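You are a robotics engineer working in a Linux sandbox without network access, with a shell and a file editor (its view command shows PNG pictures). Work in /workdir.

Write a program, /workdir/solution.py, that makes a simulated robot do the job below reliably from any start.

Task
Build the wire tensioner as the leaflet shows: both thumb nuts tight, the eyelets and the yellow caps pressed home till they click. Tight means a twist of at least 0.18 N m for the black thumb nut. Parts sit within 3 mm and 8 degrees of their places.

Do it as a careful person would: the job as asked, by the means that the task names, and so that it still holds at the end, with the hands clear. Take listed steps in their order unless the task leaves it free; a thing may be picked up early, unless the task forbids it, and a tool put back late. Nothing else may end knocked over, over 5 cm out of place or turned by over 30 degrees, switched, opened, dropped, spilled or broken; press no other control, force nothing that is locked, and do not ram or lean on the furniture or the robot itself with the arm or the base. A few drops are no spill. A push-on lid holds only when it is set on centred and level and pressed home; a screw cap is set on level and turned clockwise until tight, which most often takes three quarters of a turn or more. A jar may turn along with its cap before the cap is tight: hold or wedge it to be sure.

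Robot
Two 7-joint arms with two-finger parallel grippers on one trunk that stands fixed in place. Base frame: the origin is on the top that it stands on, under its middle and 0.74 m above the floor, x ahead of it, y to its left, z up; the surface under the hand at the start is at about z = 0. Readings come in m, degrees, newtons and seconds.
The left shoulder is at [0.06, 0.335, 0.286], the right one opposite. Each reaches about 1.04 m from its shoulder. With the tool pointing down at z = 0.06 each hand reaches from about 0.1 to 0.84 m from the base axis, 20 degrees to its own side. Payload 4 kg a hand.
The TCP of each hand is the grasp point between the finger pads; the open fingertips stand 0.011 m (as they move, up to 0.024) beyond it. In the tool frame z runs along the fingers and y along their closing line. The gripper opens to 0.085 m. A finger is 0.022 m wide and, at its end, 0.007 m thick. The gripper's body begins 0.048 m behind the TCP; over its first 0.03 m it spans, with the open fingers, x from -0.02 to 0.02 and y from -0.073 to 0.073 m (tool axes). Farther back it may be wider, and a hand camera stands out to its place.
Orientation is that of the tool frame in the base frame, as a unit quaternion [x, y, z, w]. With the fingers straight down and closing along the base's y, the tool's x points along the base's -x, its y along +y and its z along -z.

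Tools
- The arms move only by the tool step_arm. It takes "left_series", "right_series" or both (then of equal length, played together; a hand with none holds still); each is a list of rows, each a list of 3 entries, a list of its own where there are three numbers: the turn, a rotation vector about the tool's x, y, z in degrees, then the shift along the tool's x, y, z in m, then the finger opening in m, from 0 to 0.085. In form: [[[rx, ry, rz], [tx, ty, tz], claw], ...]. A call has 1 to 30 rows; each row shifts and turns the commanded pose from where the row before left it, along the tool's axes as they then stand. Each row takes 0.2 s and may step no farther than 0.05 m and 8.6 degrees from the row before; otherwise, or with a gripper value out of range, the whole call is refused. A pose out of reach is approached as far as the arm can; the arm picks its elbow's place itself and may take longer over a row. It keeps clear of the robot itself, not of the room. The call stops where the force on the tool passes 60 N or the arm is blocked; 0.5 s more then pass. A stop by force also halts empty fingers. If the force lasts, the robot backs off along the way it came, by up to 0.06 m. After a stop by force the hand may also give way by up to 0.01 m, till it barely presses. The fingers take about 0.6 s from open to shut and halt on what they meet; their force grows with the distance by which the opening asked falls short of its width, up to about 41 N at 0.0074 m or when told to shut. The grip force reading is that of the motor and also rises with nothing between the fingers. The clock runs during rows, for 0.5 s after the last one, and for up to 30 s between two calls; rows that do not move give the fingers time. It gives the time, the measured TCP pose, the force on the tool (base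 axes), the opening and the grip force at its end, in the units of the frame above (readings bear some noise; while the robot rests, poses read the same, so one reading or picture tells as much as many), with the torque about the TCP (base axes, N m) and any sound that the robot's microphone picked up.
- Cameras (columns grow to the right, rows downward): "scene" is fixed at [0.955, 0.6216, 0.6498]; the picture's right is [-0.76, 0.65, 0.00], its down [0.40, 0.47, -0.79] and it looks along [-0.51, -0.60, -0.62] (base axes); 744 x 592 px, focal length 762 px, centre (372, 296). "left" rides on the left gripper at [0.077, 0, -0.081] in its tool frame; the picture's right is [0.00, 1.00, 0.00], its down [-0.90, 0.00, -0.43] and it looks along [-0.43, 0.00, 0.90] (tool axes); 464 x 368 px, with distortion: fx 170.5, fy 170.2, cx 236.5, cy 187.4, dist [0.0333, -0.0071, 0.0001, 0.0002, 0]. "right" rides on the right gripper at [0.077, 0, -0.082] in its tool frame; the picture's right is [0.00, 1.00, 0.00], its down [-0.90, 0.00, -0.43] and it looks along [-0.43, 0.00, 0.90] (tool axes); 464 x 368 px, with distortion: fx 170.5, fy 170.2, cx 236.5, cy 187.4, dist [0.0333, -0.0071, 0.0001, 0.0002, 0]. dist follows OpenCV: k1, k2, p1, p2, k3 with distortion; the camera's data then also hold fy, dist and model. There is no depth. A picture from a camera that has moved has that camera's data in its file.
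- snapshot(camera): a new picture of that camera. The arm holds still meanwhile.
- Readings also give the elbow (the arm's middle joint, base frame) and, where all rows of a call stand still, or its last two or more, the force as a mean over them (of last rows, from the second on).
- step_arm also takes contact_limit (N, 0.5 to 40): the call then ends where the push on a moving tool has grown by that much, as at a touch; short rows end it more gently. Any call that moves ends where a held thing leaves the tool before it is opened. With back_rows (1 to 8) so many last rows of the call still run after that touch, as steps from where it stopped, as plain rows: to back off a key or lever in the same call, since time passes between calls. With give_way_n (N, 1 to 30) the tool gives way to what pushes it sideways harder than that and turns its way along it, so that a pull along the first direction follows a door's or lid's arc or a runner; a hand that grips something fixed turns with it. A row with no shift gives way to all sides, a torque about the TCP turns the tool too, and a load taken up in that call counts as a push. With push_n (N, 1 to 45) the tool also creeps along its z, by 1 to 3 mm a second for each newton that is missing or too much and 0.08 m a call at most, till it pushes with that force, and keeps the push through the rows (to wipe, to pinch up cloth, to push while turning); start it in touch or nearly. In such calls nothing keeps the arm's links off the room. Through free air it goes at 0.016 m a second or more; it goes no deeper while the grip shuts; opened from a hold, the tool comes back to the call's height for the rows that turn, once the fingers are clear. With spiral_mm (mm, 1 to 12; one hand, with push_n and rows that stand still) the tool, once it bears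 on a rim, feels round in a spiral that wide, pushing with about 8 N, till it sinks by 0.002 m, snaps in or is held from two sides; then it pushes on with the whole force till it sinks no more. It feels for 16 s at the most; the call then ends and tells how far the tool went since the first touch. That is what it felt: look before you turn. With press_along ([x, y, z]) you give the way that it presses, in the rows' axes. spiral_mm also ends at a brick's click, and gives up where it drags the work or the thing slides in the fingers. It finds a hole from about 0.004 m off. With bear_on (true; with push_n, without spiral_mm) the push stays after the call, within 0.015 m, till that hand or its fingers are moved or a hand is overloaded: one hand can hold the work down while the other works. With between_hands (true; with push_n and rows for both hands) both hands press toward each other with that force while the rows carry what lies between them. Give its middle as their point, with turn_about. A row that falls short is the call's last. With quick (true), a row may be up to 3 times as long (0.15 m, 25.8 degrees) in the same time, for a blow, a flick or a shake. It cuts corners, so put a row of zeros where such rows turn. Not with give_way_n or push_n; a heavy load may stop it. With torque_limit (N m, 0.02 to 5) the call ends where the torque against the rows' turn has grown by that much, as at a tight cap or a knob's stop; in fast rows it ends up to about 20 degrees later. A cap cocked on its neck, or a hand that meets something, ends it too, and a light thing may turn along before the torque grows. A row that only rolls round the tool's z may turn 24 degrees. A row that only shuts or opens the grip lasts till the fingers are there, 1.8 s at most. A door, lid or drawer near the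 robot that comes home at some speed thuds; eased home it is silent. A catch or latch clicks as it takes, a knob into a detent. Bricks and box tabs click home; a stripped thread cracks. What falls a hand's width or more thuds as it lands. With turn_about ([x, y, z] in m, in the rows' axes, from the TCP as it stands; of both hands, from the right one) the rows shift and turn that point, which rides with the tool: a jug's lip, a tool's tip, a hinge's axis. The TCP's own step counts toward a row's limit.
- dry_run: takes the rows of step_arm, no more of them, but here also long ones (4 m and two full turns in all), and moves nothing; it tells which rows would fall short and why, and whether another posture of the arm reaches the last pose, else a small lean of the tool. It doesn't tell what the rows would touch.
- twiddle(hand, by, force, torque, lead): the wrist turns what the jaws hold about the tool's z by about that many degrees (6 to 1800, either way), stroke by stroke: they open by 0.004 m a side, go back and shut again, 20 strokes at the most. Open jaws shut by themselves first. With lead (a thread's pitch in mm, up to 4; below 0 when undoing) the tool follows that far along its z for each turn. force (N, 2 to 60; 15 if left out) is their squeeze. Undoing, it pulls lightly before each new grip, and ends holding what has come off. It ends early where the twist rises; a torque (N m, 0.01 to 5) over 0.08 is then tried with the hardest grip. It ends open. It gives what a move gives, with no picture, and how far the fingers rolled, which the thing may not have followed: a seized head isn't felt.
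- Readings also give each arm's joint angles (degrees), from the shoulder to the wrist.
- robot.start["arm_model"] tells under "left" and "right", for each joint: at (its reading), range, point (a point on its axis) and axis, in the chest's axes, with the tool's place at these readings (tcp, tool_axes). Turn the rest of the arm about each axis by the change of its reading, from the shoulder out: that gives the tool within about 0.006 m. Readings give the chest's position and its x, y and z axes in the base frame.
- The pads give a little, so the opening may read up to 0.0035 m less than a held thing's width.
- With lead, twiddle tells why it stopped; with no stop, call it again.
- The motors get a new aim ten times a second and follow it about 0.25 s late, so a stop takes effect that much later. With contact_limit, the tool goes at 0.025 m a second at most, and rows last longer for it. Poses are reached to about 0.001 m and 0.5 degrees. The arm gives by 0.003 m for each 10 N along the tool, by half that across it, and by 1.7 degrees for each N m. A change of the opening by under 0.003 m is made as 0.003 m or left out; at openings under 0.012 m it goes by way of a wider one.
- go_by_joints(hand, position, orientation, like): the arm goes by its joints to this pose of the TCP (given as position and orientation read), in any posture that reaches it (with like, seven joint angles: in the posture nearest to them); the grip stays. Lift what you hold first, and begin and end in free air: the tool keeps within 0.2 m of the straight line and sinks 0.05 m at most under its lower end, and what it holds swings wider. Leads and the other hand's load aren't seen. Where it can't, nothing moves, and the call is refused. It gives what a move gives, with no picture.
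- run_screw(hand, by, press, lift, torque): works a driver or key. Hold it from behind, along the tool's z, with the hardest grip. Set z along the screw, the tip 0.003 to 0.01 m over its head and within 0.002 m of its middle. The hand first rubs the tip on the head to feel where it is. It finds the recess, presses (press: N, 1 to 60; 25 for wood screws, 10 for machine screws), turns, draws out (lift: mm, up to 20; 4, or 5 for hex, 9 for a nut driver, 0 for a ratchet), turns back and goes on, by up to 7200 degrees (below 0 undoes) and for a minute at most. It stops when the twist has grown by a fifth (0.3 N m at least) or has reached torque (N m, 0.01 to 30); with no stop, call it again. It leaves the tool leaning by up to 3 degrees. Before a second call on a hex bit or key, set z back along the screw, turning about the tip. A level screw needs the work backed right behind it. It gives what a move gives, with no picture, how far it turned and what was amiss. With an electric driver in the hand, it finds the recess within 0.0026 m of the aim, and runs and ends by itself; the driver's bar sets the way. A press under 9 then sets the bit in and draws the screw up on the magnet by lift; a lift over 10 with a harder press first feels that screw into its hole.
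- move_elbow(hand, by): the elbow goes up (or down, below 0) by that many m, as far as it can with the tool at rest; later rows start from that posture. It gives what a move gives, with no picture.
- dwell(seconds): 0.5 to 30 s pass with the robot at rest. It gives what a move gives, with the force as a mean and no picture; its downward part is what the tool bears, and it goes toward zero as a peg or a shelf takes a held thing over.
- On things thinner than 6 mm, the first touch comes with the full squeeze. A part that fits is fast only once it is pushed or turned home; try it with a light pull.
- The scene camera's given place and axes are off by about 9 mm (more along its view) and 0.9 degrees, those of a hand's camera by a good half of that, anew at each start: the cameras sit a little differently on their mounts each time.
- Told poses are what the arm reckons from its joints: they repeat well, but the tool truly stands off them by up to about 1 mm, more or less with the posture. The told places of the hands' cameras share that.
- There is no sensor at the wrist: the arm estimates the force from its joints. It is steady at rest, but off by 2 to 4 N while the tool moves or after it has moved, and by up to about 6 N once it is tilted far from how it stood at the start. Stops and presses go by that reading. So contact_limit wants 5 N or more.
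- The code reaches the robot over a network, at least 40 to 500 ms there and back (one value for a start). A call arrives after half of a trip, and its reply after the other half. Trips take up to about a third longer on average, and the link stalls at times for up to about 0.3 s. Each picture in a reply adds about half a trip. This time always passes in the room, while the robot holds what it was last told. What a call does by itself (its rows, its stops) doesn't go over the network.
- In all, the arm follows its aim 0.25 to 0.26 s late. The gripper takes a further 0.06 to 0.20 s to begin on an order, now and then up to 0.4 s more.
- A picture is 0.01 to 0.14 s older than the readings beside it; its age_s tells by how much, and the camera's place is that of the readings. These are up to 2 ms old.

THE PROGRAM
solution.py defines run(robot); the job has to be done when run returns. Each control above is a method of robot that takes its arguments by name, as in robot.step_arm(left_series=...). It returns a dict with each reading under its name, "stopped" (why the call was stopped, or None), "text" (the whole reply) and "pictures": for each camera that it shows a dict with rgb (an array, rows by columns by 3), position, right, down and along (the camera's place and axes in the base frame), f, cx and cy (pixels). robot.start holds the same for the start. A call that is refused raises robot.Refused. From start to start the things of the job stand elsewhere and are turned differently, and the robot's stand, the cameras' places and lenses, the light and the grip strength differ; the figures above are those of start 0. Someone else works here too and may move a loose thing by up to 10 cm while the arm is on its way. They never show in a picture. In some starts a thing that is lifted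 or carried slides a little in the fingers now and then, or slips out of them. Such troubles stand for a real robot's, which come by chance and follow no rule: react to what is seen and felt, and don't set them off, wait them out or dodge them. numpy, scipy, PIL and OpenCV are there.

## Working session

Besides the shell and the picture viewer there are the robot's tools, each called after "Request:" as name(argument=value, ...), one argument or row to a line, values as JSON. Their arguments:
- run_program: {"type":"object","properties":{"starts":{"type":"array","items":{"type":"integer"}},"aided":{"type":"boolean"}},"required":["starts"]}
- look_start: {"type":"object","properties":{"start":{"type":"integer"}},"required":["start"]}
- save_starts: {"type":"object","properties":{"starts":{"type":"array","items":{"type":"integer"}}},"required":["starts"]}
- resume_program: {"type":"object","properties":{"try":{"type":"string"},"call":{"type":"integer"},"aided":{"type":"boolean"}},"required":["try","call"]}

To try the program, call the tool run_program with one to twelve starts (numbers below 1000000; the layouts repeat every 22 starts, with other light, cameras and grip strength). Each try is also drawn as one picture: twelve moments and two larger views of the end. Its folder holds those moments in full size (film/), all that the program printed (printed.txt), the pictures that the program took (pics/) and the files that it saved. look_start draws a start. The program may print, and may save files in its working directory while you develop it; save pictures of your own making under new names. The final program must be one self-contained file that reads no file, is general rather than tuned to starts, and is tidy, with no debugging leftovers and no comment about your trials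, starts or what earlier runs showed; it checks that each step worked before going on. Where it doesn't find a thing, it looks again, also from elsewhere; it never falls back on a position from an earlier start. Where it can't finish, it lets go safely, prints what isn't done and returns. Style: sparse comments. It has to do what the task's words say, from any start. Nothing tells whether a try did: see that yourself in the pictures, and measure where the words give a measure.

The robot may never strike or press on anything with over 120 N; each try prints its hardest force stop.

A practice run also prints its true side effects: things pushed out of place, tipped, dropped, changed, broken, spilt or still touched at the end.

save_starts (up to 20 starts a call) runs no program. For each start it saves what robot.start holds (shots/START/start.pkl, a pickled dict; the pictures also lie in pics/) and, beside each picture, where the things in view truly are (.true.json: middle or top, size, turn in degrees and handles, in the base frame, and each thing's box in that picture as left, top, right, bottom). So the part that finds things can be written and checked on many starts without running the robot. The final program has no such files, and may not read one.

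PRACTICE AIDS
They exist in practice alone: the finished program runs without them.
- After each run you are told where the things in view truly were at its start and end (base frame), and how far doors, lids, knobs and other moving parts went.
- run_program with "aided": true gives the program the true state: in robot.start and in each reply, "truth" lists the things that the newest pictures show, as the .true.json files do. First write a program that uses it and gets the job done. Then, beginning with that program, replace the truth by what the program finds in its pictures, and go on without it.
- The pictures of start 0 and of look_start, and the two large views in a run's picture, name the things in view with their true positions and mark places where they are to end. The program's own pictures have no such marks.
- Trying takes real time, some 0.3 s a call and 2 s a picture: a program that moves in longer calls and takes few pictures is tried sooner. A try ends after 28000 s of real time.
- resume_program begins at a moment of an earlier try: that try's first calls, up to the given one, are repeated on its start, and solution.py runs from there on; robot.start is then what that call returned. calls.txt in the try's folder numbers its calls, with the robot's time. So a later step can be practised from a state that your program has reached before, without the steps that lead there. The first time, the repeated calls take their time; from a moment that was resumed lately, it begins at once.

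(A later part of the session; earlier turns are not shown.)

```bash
        return self.arms[arm is self.arms[0]]

    def is_parked(self, arm):
        return arm.is_at(arm.parking)

    def around(self, arm, radii, swings, heights, tilts=(0,)):
        """Tool poses round the arm's shoulder, the camera outward; swings count toward the arm's own side."""
        radius, swing, z, tilt = grid(radii, swings, heights, tilts)
        x, y, _ = arm.chain.shoulder
        swing = swing * np.sign(y)
        return tool_frame(x + radius * np.cos(np.radians(swing)), y + radius * np.sin(np.radians(swing)), z, swing, tilt)

    def choose_parking(self):
        for arm in self.arms:
            poses = self.around(arm, [.33], [50, 35, 20, 10, 0], [.25, .33, .41])
            centres, radii = arm.chain.spheres(arm.chain.posture(poses), hand_spheres(.085))
            room = (distance_to(self.bench.fixtures(), centres) - radii).min(1)
            liking = poses[:, 1, 3] * np.sign(arm.chain.shoulder[1]) - .3 * poses[:, 2, 3] + 50 * np.minimum(room, .02)
            arm.parking = poses[liking.argmax()]

    def room(self, arm, postures, hand, others, without=None):
        """Each posture's distance from the nearest obstacle, and from the table."""
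        centres, radii = arm.chain.spheres(postures, hand)
        solids = self.bench.solids(without) + self.other(arm).chain.solids(others)
        if without:
            solids.append((without.pose, without.prisms, 0))
        return (distance_to(solids, centres) - radii).min(1), (centres[..., 2] - radii).min(1)

    def effort(self, arm, stages, opening, target=None):
        """How awkward it is to go through each column of poses; infinite where it can't be done."""
        other = self.other(arm)
        postures = arm.chain.posture(stages.reshape(-1, 4, 4)).reshape(len(stages), -1, 7)
        effort = np.max([arm.chain.strain(q) for q in postures], axis=0)
        able = np.isfinite(effort)
        if able.any():
            room, height = np.reshape(self.room(arm, postures[:, able].reshape(-1, 7), hand_spheres(opening),
                                                other.chain.posture(other.parking[None])[0], target), (2, len(stages), -1))
            tight = (1 - np.minimum(room / (15 * MM), 1)).sum(0)
            effort[able] += np.where(np.minimum(room, height).min(0) > 0, .7 * tight, np.inf)
        for side, pose in self.shunned:
            if side == arm.side:
                effort += 3 * ((gap(pose, stages[-1]) < .03) & (norm(turn(pose, stages[-1]), axis=1) < 20))
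        return effort

    def grip_efforts(self, arm, poses, choices, lift=LIFT, target=None):
        """The effort of each grip (rows) on a part at each pose (columns)."""
        efforts = np.empty((len(choices), len(poses)))
        for opening in {grip.opening for grip in choices}:
            alike = [i for i, grip in enumerate(choices) if grip.opening == opening]
            tools = np.concatenate([poses @ choices[i].pose for i in alike])
            efforts[alike] = self.effort(arm, approach(tools, lift), opening, target).reshape(len(alike), -1)
        return efforts

    def routes(self, arm, goal):
        """Ways through the joints' space: straight, over the top, then by way of other places."""
        chain = arm.chain
        start, end = chain.settle(arm.joints[None], arm.pose)[0], chain.posture(goal[None])[0]
        yield [start, end]
        for height in (.05, .12, .2):
            yield [start, chain.settle(start[None], raised(arm.pose, height), 8)[0],
                   chain.posture(raised(goal, height)[None])[0], end]
        vias = chain.posture(self.around(arm, [.32, .45], np.arange(-75, 46, 15), [.2, .34]))
        vias = np.vstack([vias, np.c_[vias[:, :6], np.full(len(vias), (start[6] + end[6]) / 2)]])
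        for via in vias[np.argsort(norm(vias - start, axis=1) + norm(vias - end, axis=1))[:40]]:
            yield [start, via, end]

    def clear_route(self, arm, stops):
        onward = [pose for a, b in zip(stops, stops[1:]) for pose in line(a, b)]
        refusals = 0
        for route in self.routes(arm, stops[0]):
            poses = arm.path(route) if np.isfinite(route).all() else None
            trail = arm.chain.follow(arm.joints, poses + onward) if poses else None
            if trail is None:
                continue
            trail = np.vstack([arm.joints, trail[:len(poses)]])
            dense = np.linspace(trail[:-1], trail[1:], 5, axis=1).reshape(-1, 7)
            room = np.min(self.room(arm, dense, arm.hand(), self.other(arm).joints), axis=0)
            if room.min() > min(15 * MM, room[0], max(room[-1], 0)) - 3 * MM:
                if arm.allows(poses + onward):
                    return poses
                refusals += 1
                if refusals == 4:
                    break
        return None

    def travel(self, arm, stops):
        """Takes the hand through free air to the first of the poses, such that it can go on to the others."""
        if not self.is_parked(self.other(arm)):
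            self.park(self.other(arm))
        self.fly(arm, stops)

    def fly(self, arm, stops):
        try:
            poses = self.clear_route(arm, stops)
            if poses is None:
                arm.lift_elbow()
                poses = self.clear_route(arm, stops)
            if poses is None:
                raise Retry(f'no clear way for the {arm.side} arm')
            arm.play(poses)
            if arm.stopped or gap(arm.pose, stops[0]) > .02:
                raise Retry(f'the {arm.side} arm was held up: {arm.stopped}')
            if not arm.is_at(stops[0]):
                arm.move(stops[0])
            arm.lift_elbow()
        except Retry:
            self.shunned.append((arm.side, stops[-1]))
            raise

    def park(self, arm):
        self.rise(arm)
        self.fly(arm, [arm.parking])

    def rise(self, arm):
        """Straight up, till the hand is above everything on the table."""
        hand = arm.hand()
        short = .07 - (carry(arm.pose, hand[:, :3])[:, 2] - hand[:, 3]).min()
        if short > 5 * MM:
            arm.move(raised(arm.pose, short))


# ---------------------------------------------------------------- the job

@dataclass
class Pick:
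    arm: Arm
    thing: Thing
    grip: Grip
    turn: np.ndarray
    direct: bool
    effort: float

    @property
    def pose(self):
        return self.thing.pose @ self.turn @ self.grip.pose


class Builder:
    def __init__(self, robot):
        self.robot, self.bench = robot, Bench()
        self.pilot = Pilot(robot, self.bench)
        self.arms = self.pilot.arms
        self.plate_moved = False
        self.lost_at = None

    # ---- looking

    def look(self, arm):
        view = arm.view()
        self.plate_moved |= self.bench.plate is not None and plate_has_left(view, self.bench.plate)
        view.things = self.bench.note(view, arm.load and arm.load.kind)
        return view

    def scene(self):
        return View(self.robot.snapshot(camera='scene')['pictures']['scene'])

    def survey(self, found, focus):
        """Looks from place after place, each showing the most of what is unseen near the focus."""
        bench, views, options = self.bench, [], []
        for arm in self.arms:
            poses = self.pilot.around(arm, [.3, .42, .54, .66], np.arange(-100, 61, 20), [.16, .26], [-15, 0, 25])
            for pose in poses[self.pilot.effort(arm, poses[None], .085) < 2.5]:
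                eye = pose @ arm.camera
                pixels = arm.first_view.project(bench.cells, eye)
                near = norm(bench.cells - eye[:3, 3], axis=1) < min(.5, 1.7 * eye[2, 3])
                options.append((arm, pose, near & arm.first_view.shows(pixels, 15) & (pixels[:, 1] < 210)))
        likely = np.exp(-norm(bench.cells - focus, axis=1) ** 2 / .2) * (distance_to(bench.fixtures(), bench.cells) > 0)
        for _ in range(16):
            if found(views) or not options:
                break
            gains = [(bench.unseen * likely)[cells].sum() / (1 + gap(arm.pose, pose) + self.pilot.is_parked(arm))
                     for arm, pose, cells in options]
            arm, pose, _ = options.pop(int(np.argmax(gains)))
            with suppress(Retry):
                self.pilot.travel(arm, [pose])
                views.append(self.look(arm))
        return views

    def views_of_plate(self, arm, place):
        """Pictures from all round the wrist's range."""
        heading, tilt, away = grid(np.arange(0, 360, 15), [0, 20], [.25, .32])
        poses = tool_frame(*place[:3, 3], heading, tilt) @ frame(.18 * away - .077, 0, .081 - away)
        effort = self.pilot.effort(arm, poses[None], .085) + 5 * away
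        rolls = np.degrees(arm.chain.posture(poses)[:, 6])
        views = []
        for i, roll in enumerate(np.array([115, 40, -40, -115]) * (1 if arm.joints[6] > 0 else -1)):
            choice = np.where(np.isfinite(effort), effort + abs(rolls - roll) / 15 + abs(tilt - 20 * (i % 2)) / 20, np.inf)
            if np.isfinite(choice.min()):
                effort[choice.argmin()] = np.inf
                with suppress(Retry):
                    self.pilot.travel(arm, [poses[choice.argmin()]])
                    views.append(arm.view())
        return views

    def locate_plate(self, arm, rough, calibrate=False):
        """Finds the plate exactly, and on it how the hand's camera sits."""
        self.bench.plate = rough
        views = self.views_of_plate(arm, rough)
        rough = find_plate(views) if views else None
        if rough is None:
            raise Retry('the plate is not to be seen')
        tries = [fit(views, PLATE_OUTLINE, rough @ frame(yaw=yaw), (12, 8, 5, 3, 2, 1.5, 1.5), calibrate=calibrate)
                 for yaw in (0, 180)]
        plate, support, *mount = max(tries, key=lambda result: result[1])
        if support < .4:
            raise Retry('the plate is not to be made out')
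        self.bench.plate, self.plate_moved = plate, False
        arm.mount = mount[0] if mount else arm.mount
        for view in views:
            view.remount(arm.mount)
            self.bench.note(view, arm.load and arm.load.kind)
        return views

    def follow_plate(self, arm):
        """A picture for work on the plate, which is measured anew in it."""
        view, bench = self.look(arm), self.bench
        plate, support = fit([view], PLATE_OUTLINE, frame(*bench.plate[:2, 3], 0, yaw_of(bench.plate)),
                             (12, 6, 3, 1.5), (0, 1, 2, 5))
        if self.plate_moved or support < .25:
            self.plate_moved = True
            raise Retry('the plate is not where it was')
        bench.plate = plate
        if any(step.kind == 'lever' for step in bench.fitted):
            lever, support = fit([view], KINDS['lever'].outline, plate @ LEVER_SEAT, (3, 2, 1.5))
            bench.lever = inv(plate) @ lever if support > .3 else bench.lever
        return view

    def find_plate_again(self, arm):
        rough = find_plate([self.scene(), arm.view()])
        self.locate_plate(arm, self.bench.plate if rough is None else rough)

    def get_bearings(self):
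        bench = self.bench
        views = [self.scene()] + [arm.first_view for arm in self.arms]
        bench.leaflet = find_leaflet(views)
        self.pilot.choose_parking()
        for arm in self.arms:
            arm.unwind()
            arm.lift_elbow()
        views += self.survey(lambda more: find_plate(views + more) is not None, (.4, 0, 0))
        bench.plate = find_plate(views)
        if bench.plate is None:
            raise Retry('the plate is not to be seen')
        for arm in self.arms:
            views += self.locate_plate(arm, bench.plate, calibrate=True)
            arm.first_view.remount(arm.mount)
        leaflet = find_leaflet(views)
        bench.leaflet = bench.leaflet if leaflet is None else leaflet
        self.survey(lambda _: all(len(bench.of_kind(kind)) >= bench.wanted(kind) for kind in KINDS), bench.plate[:3, 3])
        bench.footholds += [thing.pose[:2, 3] for thing in bench.things if thing.kind] + [bench.plate[:2, 3]]

    # ---- taking and putting down

    def seat_efforts(self, arm, step, choices):
        seats = self.bench.seat(step) @ KINDS[step.kind].turns
        return self.pilot.grip_efforts(arm, seats, choices, step.entry + 10 * MM)

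    def choose_pick(self, step):
        """The easiest way to take a part to its seat, or else to a place from which that is easy."""
        bench, kind = self.bench, KINDS[step.kind]
        if not bench.of_kind(step.kind):
            bench.unseen[:] = 1
            self.survey(lambda _: bench.of_kind(step.kind), (bench.plate if self.lost_at is None else self.lost_at)[:3, 3])
        onward = {arm: self.seat_efforts(arm, step, kind.fitting).min(1) + [grip.penalty for grip in kind.fitting]
                  for arm in self.arms}
        detour = 2.5 + min(efforts.min() for efforts in onward.values())
        picks = []
        for thing, arm, direct in product(bench.of_kind(step.kind), self.arms, (True, False)):
            choices = kind.fitting if direct else kind.moving
            if direct and not bench.lies_free(thing):
                continue
            efforts = self.pilot.grip_efforts(arm, thing.pose @ kind.turns, choices, target=thing)
            efforts += (onward[arm] if direct else np.array([detour + grip.penalty for grip in choices]))[:, None]
            i, j = np.unravel_index(efforts.argmin(), efforts.shape)
            effort = efforts[i, j] + .4 * self.pilot.is_parked(arm) + thing.doubt
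            picks.append(Pick(arm, thing, choices[i], kind.turns[j], direct, effort))
        best = min(picks, key=lambda pick: pick.effort, default=None)
        if best is None or np.isinf(best.effort):
            bench.things = [thing for thing in bench.things if thing.kind != step.kind]
            raise Retry(f'found no {step.kind} that can be taken and fitted')
        return best

    def take(self, pick):
        arm, thing, grip, bench = pick.arm, pick.thing, pick.grip, self.bench
        name, planned = thing.kind, pick.pose
        arm.claw = grip.opening
        self.pilot.travel(arm, approach(planned, LIFT))
        view = self.look(arm)
        if thing not in bench.things or thing.kind != name:
            self.lost_at = thing.pose
            raise Retry(f'the {name} is not where it was')
        thing.pose, support = fit([view], KINDS[name].outline, thing.pose, (1.5, 1.5) if thing in view.things else (6, 3, 1.5),
                                  (0, 1) if KINDS[name].is_round else (0, 1, 5))
        if thing not in view.things and support < .4:
            thing.kind = None
            raise Retry(f'that is no {name}')
        stops = approach(pick.pose, LIFT)
        if (norm(turn(planned, pick.pose)) > 15 or pick.direct and not bench.lies_free(thing)
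                or np.isinf(self.pilot.effort(arm, stops[:, None], grip.opening, thing)[0])):
            raise Retry(f'the {name} needs another grip')
        arm.move(stops[1])
        for _ in range(2):
            if not arm.is_at(stops[2]):
                arm.feel(stops[2])
        if not arm.is_at(stops[2]):
            self.pilot.shunned.append((arm.side, stops[2]))
            raise Retry(f'something is in the way of the fingers at the {name}')
        arm.set_claw(0)
        excess = (arm.opening - grip.width) / MM
        soft = -24 < excess < -3.5
        if name in LOOKALIKE and (soft or abs(excess) < 3.5):
            thing.kind, thing.felt = 'pad' if soft else 'disc', True
        elif not -3.5 < excess < 2:
            thing.doubt += 1
            self.pilot.shunned.append((arm.side, stops[2]))
            arm.set_claw(grip.opening)
            raise Retry(f'the fingers missed the {name}')
        if thing.kind != name:
            arm.set_claw(grip.opening)
            bench.sort_lookalikes()
            raise Retry(f'that is a {thing.kind}')
        in_hand = inv(grip.pose)
        in_hand[[0, 2], 3] = (inv(arm.pose) @ thing.pose @ pick.turn)[[0, 2], 3]
        bench.things.remove(thing)
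        arm.load = Load(name, grip, in_hand, arm.opening)
        arm.load.sighted = self.sight_load(arm, arm.view())
        arm.play(line(arm.pose, stops[1]) + line(stops[1], stops[0]))

    def sight_load(self, arm, view):
        """How far along the pads the held part seems to sit from where it is thought to, and how well it shows."""
        expected = arm.pose @ arm.load.pose
        pose, support = fit([view], KINDS[arm.load.kind].outline, expected, (4, 2, 1.5), (0,))
        return (inv(expected) @ pose)[0, 3], support

    def has_slid(self, arm, view):
        shift, support = self.sight_load(arm, view)
        return abs(shift - arm.load.sighted[0]) > MM or support < .5 * arm.load.sighted[1]

    def set_aside(self, arm, step):
        """Puts the held part on a free place from which it is easy to fit."""
        bench, pilot, load, kind = self.bench, self.pilot, arm.load, KINDS[arm.load.kind]
        onward = {hand: self.seat_efforts(hand, step, kind.fitting).min(1) for hand in self.arms}
        spots = bench.free_spots((kind.length / 2 + 45) * MM)
        reach = np.array([norm(spots - hand.chain.shoulder * (1, 1, 0), axis=1) for hand in self.arms])
        spots = spots[np.argsort((abs(reach - .5) ** 2).sum(0) * 10 + .3 * norm(spots - arm.pose[:3, 3], axis=1))]
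        best_effort, best = np.inf, None
        for i, spot in enumerate(spots[::len(spots) // 40 + 1]):
            poses = frame(*spot, np.arange(0, 360, 15))
            down = pilot.grip_efforts(arm, poses, [load.grip])[0]
            again = np.min([(pilot.grip_efforts(hand, poses, kind.fitting) + onward[hand][:, None]).min(0)
                            + .4 * (hand is not arm) for hand in self.arms], axis=0)
            efforts = down + np.minimum(again.min() if kind.is_round else again, 12)
            if efforts.min() < best_effort:
                best_effort, best = efforts.min(), poses[efforts.argmin()]
            if best_effort < min(effort.min() for effort in onward.values()) + 2 + .15 * i:
                break
        if best is None:
            raise Retry(f'no free place for the {load.kind}')
        stops = approach(best @ inv(load.pose), LIFT)
        pilot.travel(arm, stops)
        self.look(arm)
        if distance_to(bench.solids(), carry(best, kind.outline[:, :3])).min() < 10 * MM:
            raise Retry('the free place is taken')
        arm.move(stops[1])
        for _ in range(2):
            if arm.pose[2, 3] > stops[2, 2, 3] + 3 * MM:
                arm.feel(raised(stops[2], -MM))
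        arm.let_go()
        arm.play(line(arm.pose, stops[1]) + line(stops[1], stops[0]))
        bench.things.append(Thing(load.kind, kind.colour, best, kind.prisms, .3, 1., 1., felt=True))
        self.look(arm)

    # ---- fitting

    def insert(self, arm, step):
        """Sets the held part on its post or in its slot, and presses it home if it is one that clicks."""
        bench, kind = self.bench, KINDS[step.kind]
        efforts = self.seat_efforts(arm, step, [arm.load.grip])[0]
        if np.isinf(efforts.min()):
            raise Retry(f'the seat is out of reach with this grip')
        hold, lift = kind.turns[efforts.argmin()] @ inv(arm.load.pose), step.entry + 10 * MM
        self.pilot.travel(arm, approach(bench.seat(step) @ hold, lift))
        if self.has_slid(arm, self.follow_plate(arm)):
            raise Retry(f'the {step.kind} has slid in the fingers')
        stops = approach(bench.seat(step) @ hold, lift)
        arm.move(stops[1])
        arm.move(raised(stops[2], step.entry + 4 * MM))
        arm.clicked = False
        slack = min(2.5 * MM, (step.entry - step.rest) / 2)
        for attempt in range(5):
            short = arm.pose[2, 3] - stops[2, 2, 3] - step.rest
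            if short < slack:
                break
            if attempt % 2:
                arm.search()
            else:
                arm.feel(raised(arm.pose, -short - 2 * MM))
        if arm.pose[2, 3] - stops[2, 2, 3] - step.rest > slack:
            raise Retry(f'the {step.name} does not go on')
        if step.kind in CLICKING:
            arm.press()
        arm.let_go()
        bench.fitted.append(step)
        arm.play(line(arm.pose, stops[1]) + line(stops[1], stops[0]))

    def height_on_seat(self, step, view):
        """How far above its seat the part shows, or None."""
        kind, seat = KINDS[step.kind], self.bench.seat(step)
        outline = kind.outline
        if step.kind == 'eyelet':
            seat, outline = seat @ frame(pitch=-90), rim(block(6.5, 0, 12, 22, 20, 20), ON_GROUND, 24)
        tries = [fit([view], outline, raised(seat, height), (2, 1.5), (2,), any_tone=True) for height in {0, step.rest}]
        pose, support = max(tries, key=lambda result: result[1])
        height = pose[2, 3] - seat[2, 3]
        return height if support > .4 and -4 * MM < height < step.rest + 4 * MM else None

    def go_over(self, step, choices, whole_turn=False):
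        """Brings an empty hand over a fitted part; returns it, its poses for work there and the part's height."""
        upright = KINDS[step.kind].turns if step.kind != 'eyelet' else frame(pitch=-90) @ frame(6.5 * MM, yaw=np.arange(0, 360, 15))
        options = []
        for arm in self.arms:
            efforts = self.pilot.grip_efforts(arm, self.bench.seat(step) @ upright, choices)
            extra = np.array([grip.penalty for grip in choices]) + .4 * self.pilot.is_parked(arm)
            efforts += (extra + whole_turn * 4 * np.isinf(efforts).mean(1))[:, None]
            i, j = np.unravel_index(efforts.argmin(), efforts.shape)
            options.append((efforts[i, j], arm, upright[j], choices[i]))
        effort, arm, about, grip = min(options, key=lambda option: option[0])
        if np.isinf(effort):
            raise Retry(f'the {step.name} is out of reach')
        arm.claw = grip.opening
        self.pilot.travel(arm, approach(self.bench.seat(step) @ about @ grip.pose, LIFT))
        height = self.height_on_seat(step, self.follow_plate(arm))
        return arm, approach(self.bench.seat(step) @ about @ grip.pose, LIFT), height

    def tighten(self, step):
        arm, stops, height = self.go_over(step, KINDS['nut'].fitting, whole_turn=True)
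        arm.move(stops[1])
        arm.move(raised(stops[2], np.clip(step.rest if height is None else height, 0, step.rest) + MM))
        tight = 0
        for _ in range(7):
            arm.call('twiddle', hand=arm.side, by=90 if tight else 800, lead=1, torque=.3)
            tight = tight + 1 if 'torque' in (arm.stopped or '') else 0
            if tight == 2 or arm.pose[2, 3] < stops[2, 2, 3] - MM:
                break
        arm.set_claw(KINDS['nut'].fitting[0].opening)
        arm.move(raised(arm.pose, .07))
        height = self.height_on_seat(step, self.follow_plate(arm))
        if tight < 2 or height is not None and height > 3.5 * MM:
            raise Retry(f'the {step.name} is not tight')

    def push_home(self, step):
        """Presses a part that has not clicked with the shut fingertips."""
        top = 20 if step.kind == 'eyelet' else 14
        arm, stops, _ = self.go_over(step, grips(1, (0, -15, 15), floor=top + 1))
        arm.claw, arm.clicked = 0, False
        arm.move(stops[1])
        arm.feel(raised(stops[2], -2 * MM))
        arm.press()
        arm.move(raised(arm.pose, .06))
        return arm.clicked

    def confirm(self, arm, step):
        """Looks whether the part sits on its seat, in doubt also from elsewhere."""
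        if self.height_on_seat(step, self.follow_plate(arm)) is not None:
            return
        for view in self.views_of_plate(arm, self.bench.seat(step)):
            if self.height_on_seat(step, view) is not None:
                return
        self.bench.fitted.remove(step)
        self.lost_at = self.bench.seat(step)
        raise Retry(f'the {step.name} has not stayed on')

    def tidy_hands(self, step):
        """After a mishap: up, and rid of whatever is held."""
        for arm in self.arms:
            if arm.load and arm.opening < .6 * arm.load.opening:
                arm.load, self.lost_at = None, arm.pose
            self.pilot.rise(arm)
            if self.plate_moved and not self.pilot.is_parked(arm):
                self.find_plate_again(arm)
            if arm.load:
                self.set_aside(arm, step)

    def attempt(self, step):
        self.tidy_hands(step)
        clicked = False
        while step not in self.bench.fitted:
            pick = self.choose_pick(step)
            self.take(pick)
            if pick.direct:
                self.insert(pick.arm, step)
                clicked = pick.arm.clicked
                self.confirm(pick.arm, step)
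            else:
                self.set_aside(pick.arm, step)
                self.bench.things[-1].doubt -= 0
        if step.kind == 'nut':
            self.tighten(step)
        elif step.kind in CLICKING and not clicked and not self.push_home(step) and not self.push_home(step):
            print(f'no click was heard from the {step.name}')

    def finish(self):
        for arm in self.arms:
            if arm.load:
                with suppress(Retry):
                    self.tidy_hands(STEPS[len(self.bench.fitted)])
            if arm.load:
                with suppress(Retry):
                    arm.feel(raised(arm.pose, -arm.pose[2, 3]))
                arm.let_go()
        for arm in self.arms:
            with suppress(Retry):
                if not self.pilot.is_parked(arm):
                    self.pilot.park(arm)


CLICKING = ('eyelet', 'cap')


def persist(action, tries):
    for _ in range(tries):
        try:
            action()
            return True
        except Retry as trouble:
            print(trouble)
    return False


def run(robot):
    builder = Builder(robot)
    left = list(STEPS)
    if persist(builder.get_bearings, 3):
        while left and persist(lambda: builder.attempt(left[0]), 16):
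            left.pop(0)
    builder.finish()
    print('not done: ' + ', '.join(step.name for step in left) if left else 'the tensioner is built')
EOF
python - <<'EOF'
s=open('/workdir/src/a_geometry.py').read()
s=s.replace("from dataclasses import dataclass\n","from contextlib import suppress\nfrom dataclasses import dataclass\nfrom itertools import product\n")
open('/workdir/src/a_geometry.py','w').write(s)
s=open('/workdir/src/b_vision.py').read()
s=s.replace("    felt: bool = False\n","    felt: bool = False\n    doubt: float = 0.\n")
open('/workdir/src/b_vision.py','w').write(s)
EOF
cat > build.sh <<'EOF'
#!/bin/sh
cd /workdir; cat src/a_geometry.py src/b_vision.py src/c_arm.py src/d_bench.py src/e_job.py > vt.py
if [ "$1" = dev ]; then cat vt.py devlog.py > solution.py; elif [ "$1" = clean ]; then cp vt.py solution.py; fi
EOF
chmod +x build.sh; ./build.sh; python -c "import vt"; wc -l vt.py; python - <<'EOF'
import pickle
st=pickle.load(open('/workdir/shots/0/start.pkl','rb')); print({k:(v if k not in('pictures','arm_model','truth','text') else '..') for k,v in st.items()}); print({k:(v if k!='rgb' else v.shape) for k,v in st['pictures']['left'].items()})
EOF
```

```text
1460 vt.py
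{'stopped': None, 'text': '..', 'time': 0.0, 'left_position': [0.4308, 0.163, 0.2892], 'left_orientation': [0.0, 1.0, 0.0, 0.001], 'left_ft_force': [0.0, 0.0, 0.0], 'left_wrist_torque': [0.0, 0.0, 0.0], 'left_opening': 0.0853, 'left_grasp_force': 0.1, 'left_joint angles': [0.3, 17.4, -31.8, 92.0, 9.5, 73.1, 146.4], 'left_elbow': [0.1831, 0.336, 0.6879], 'right_position': [0.421, -0.1845, 0.2654], 'right_orientation': [0.0, 1.0, 0.0, 0.0], 'right_ft_force': [0.0, 0.0, 0.0], 'right_wrist_torque': [0.0, 0.0, 0.0], 'right_opening': 0.0853, 'right_grasp_force': 0.0, 'right_joint angles': [-12.9, 19.3, -46.3, 97.7, 14.8, 69.3, 142.9], 'right_elbow': [0.19, -0.367, 0.6839], 'chest position': [0.0, -0.0001, 0.2857], 'chest axes': [[1.0, 0.0, 0.0], [0.0, 1.0, 0.0], [0.0, 0.0, 1.0]], 'pictures': '..', 'arm_model': '..'}
{'position': array([0.353 , 0.1632, 0.3708]), 'right': array([ 2.e-04,  1.e+00, -7.e-04]), 'down': array([9.016e-01, 1.000e-04, 4.326e-01]), 'along': array([ 4.326e-01, -7.000e-04, -9.016e-01]), 'f': 170.5, 'cx': 236.5, 'cy': 187.4, 'fy': 170.2, 'dist': array([ 0.0333, -0.0071,  0.0001,  0.0002,  0.    ]), 'model': 'radial', 'age_s': 0.031, 'rgb': (368, 464, 3)}
```

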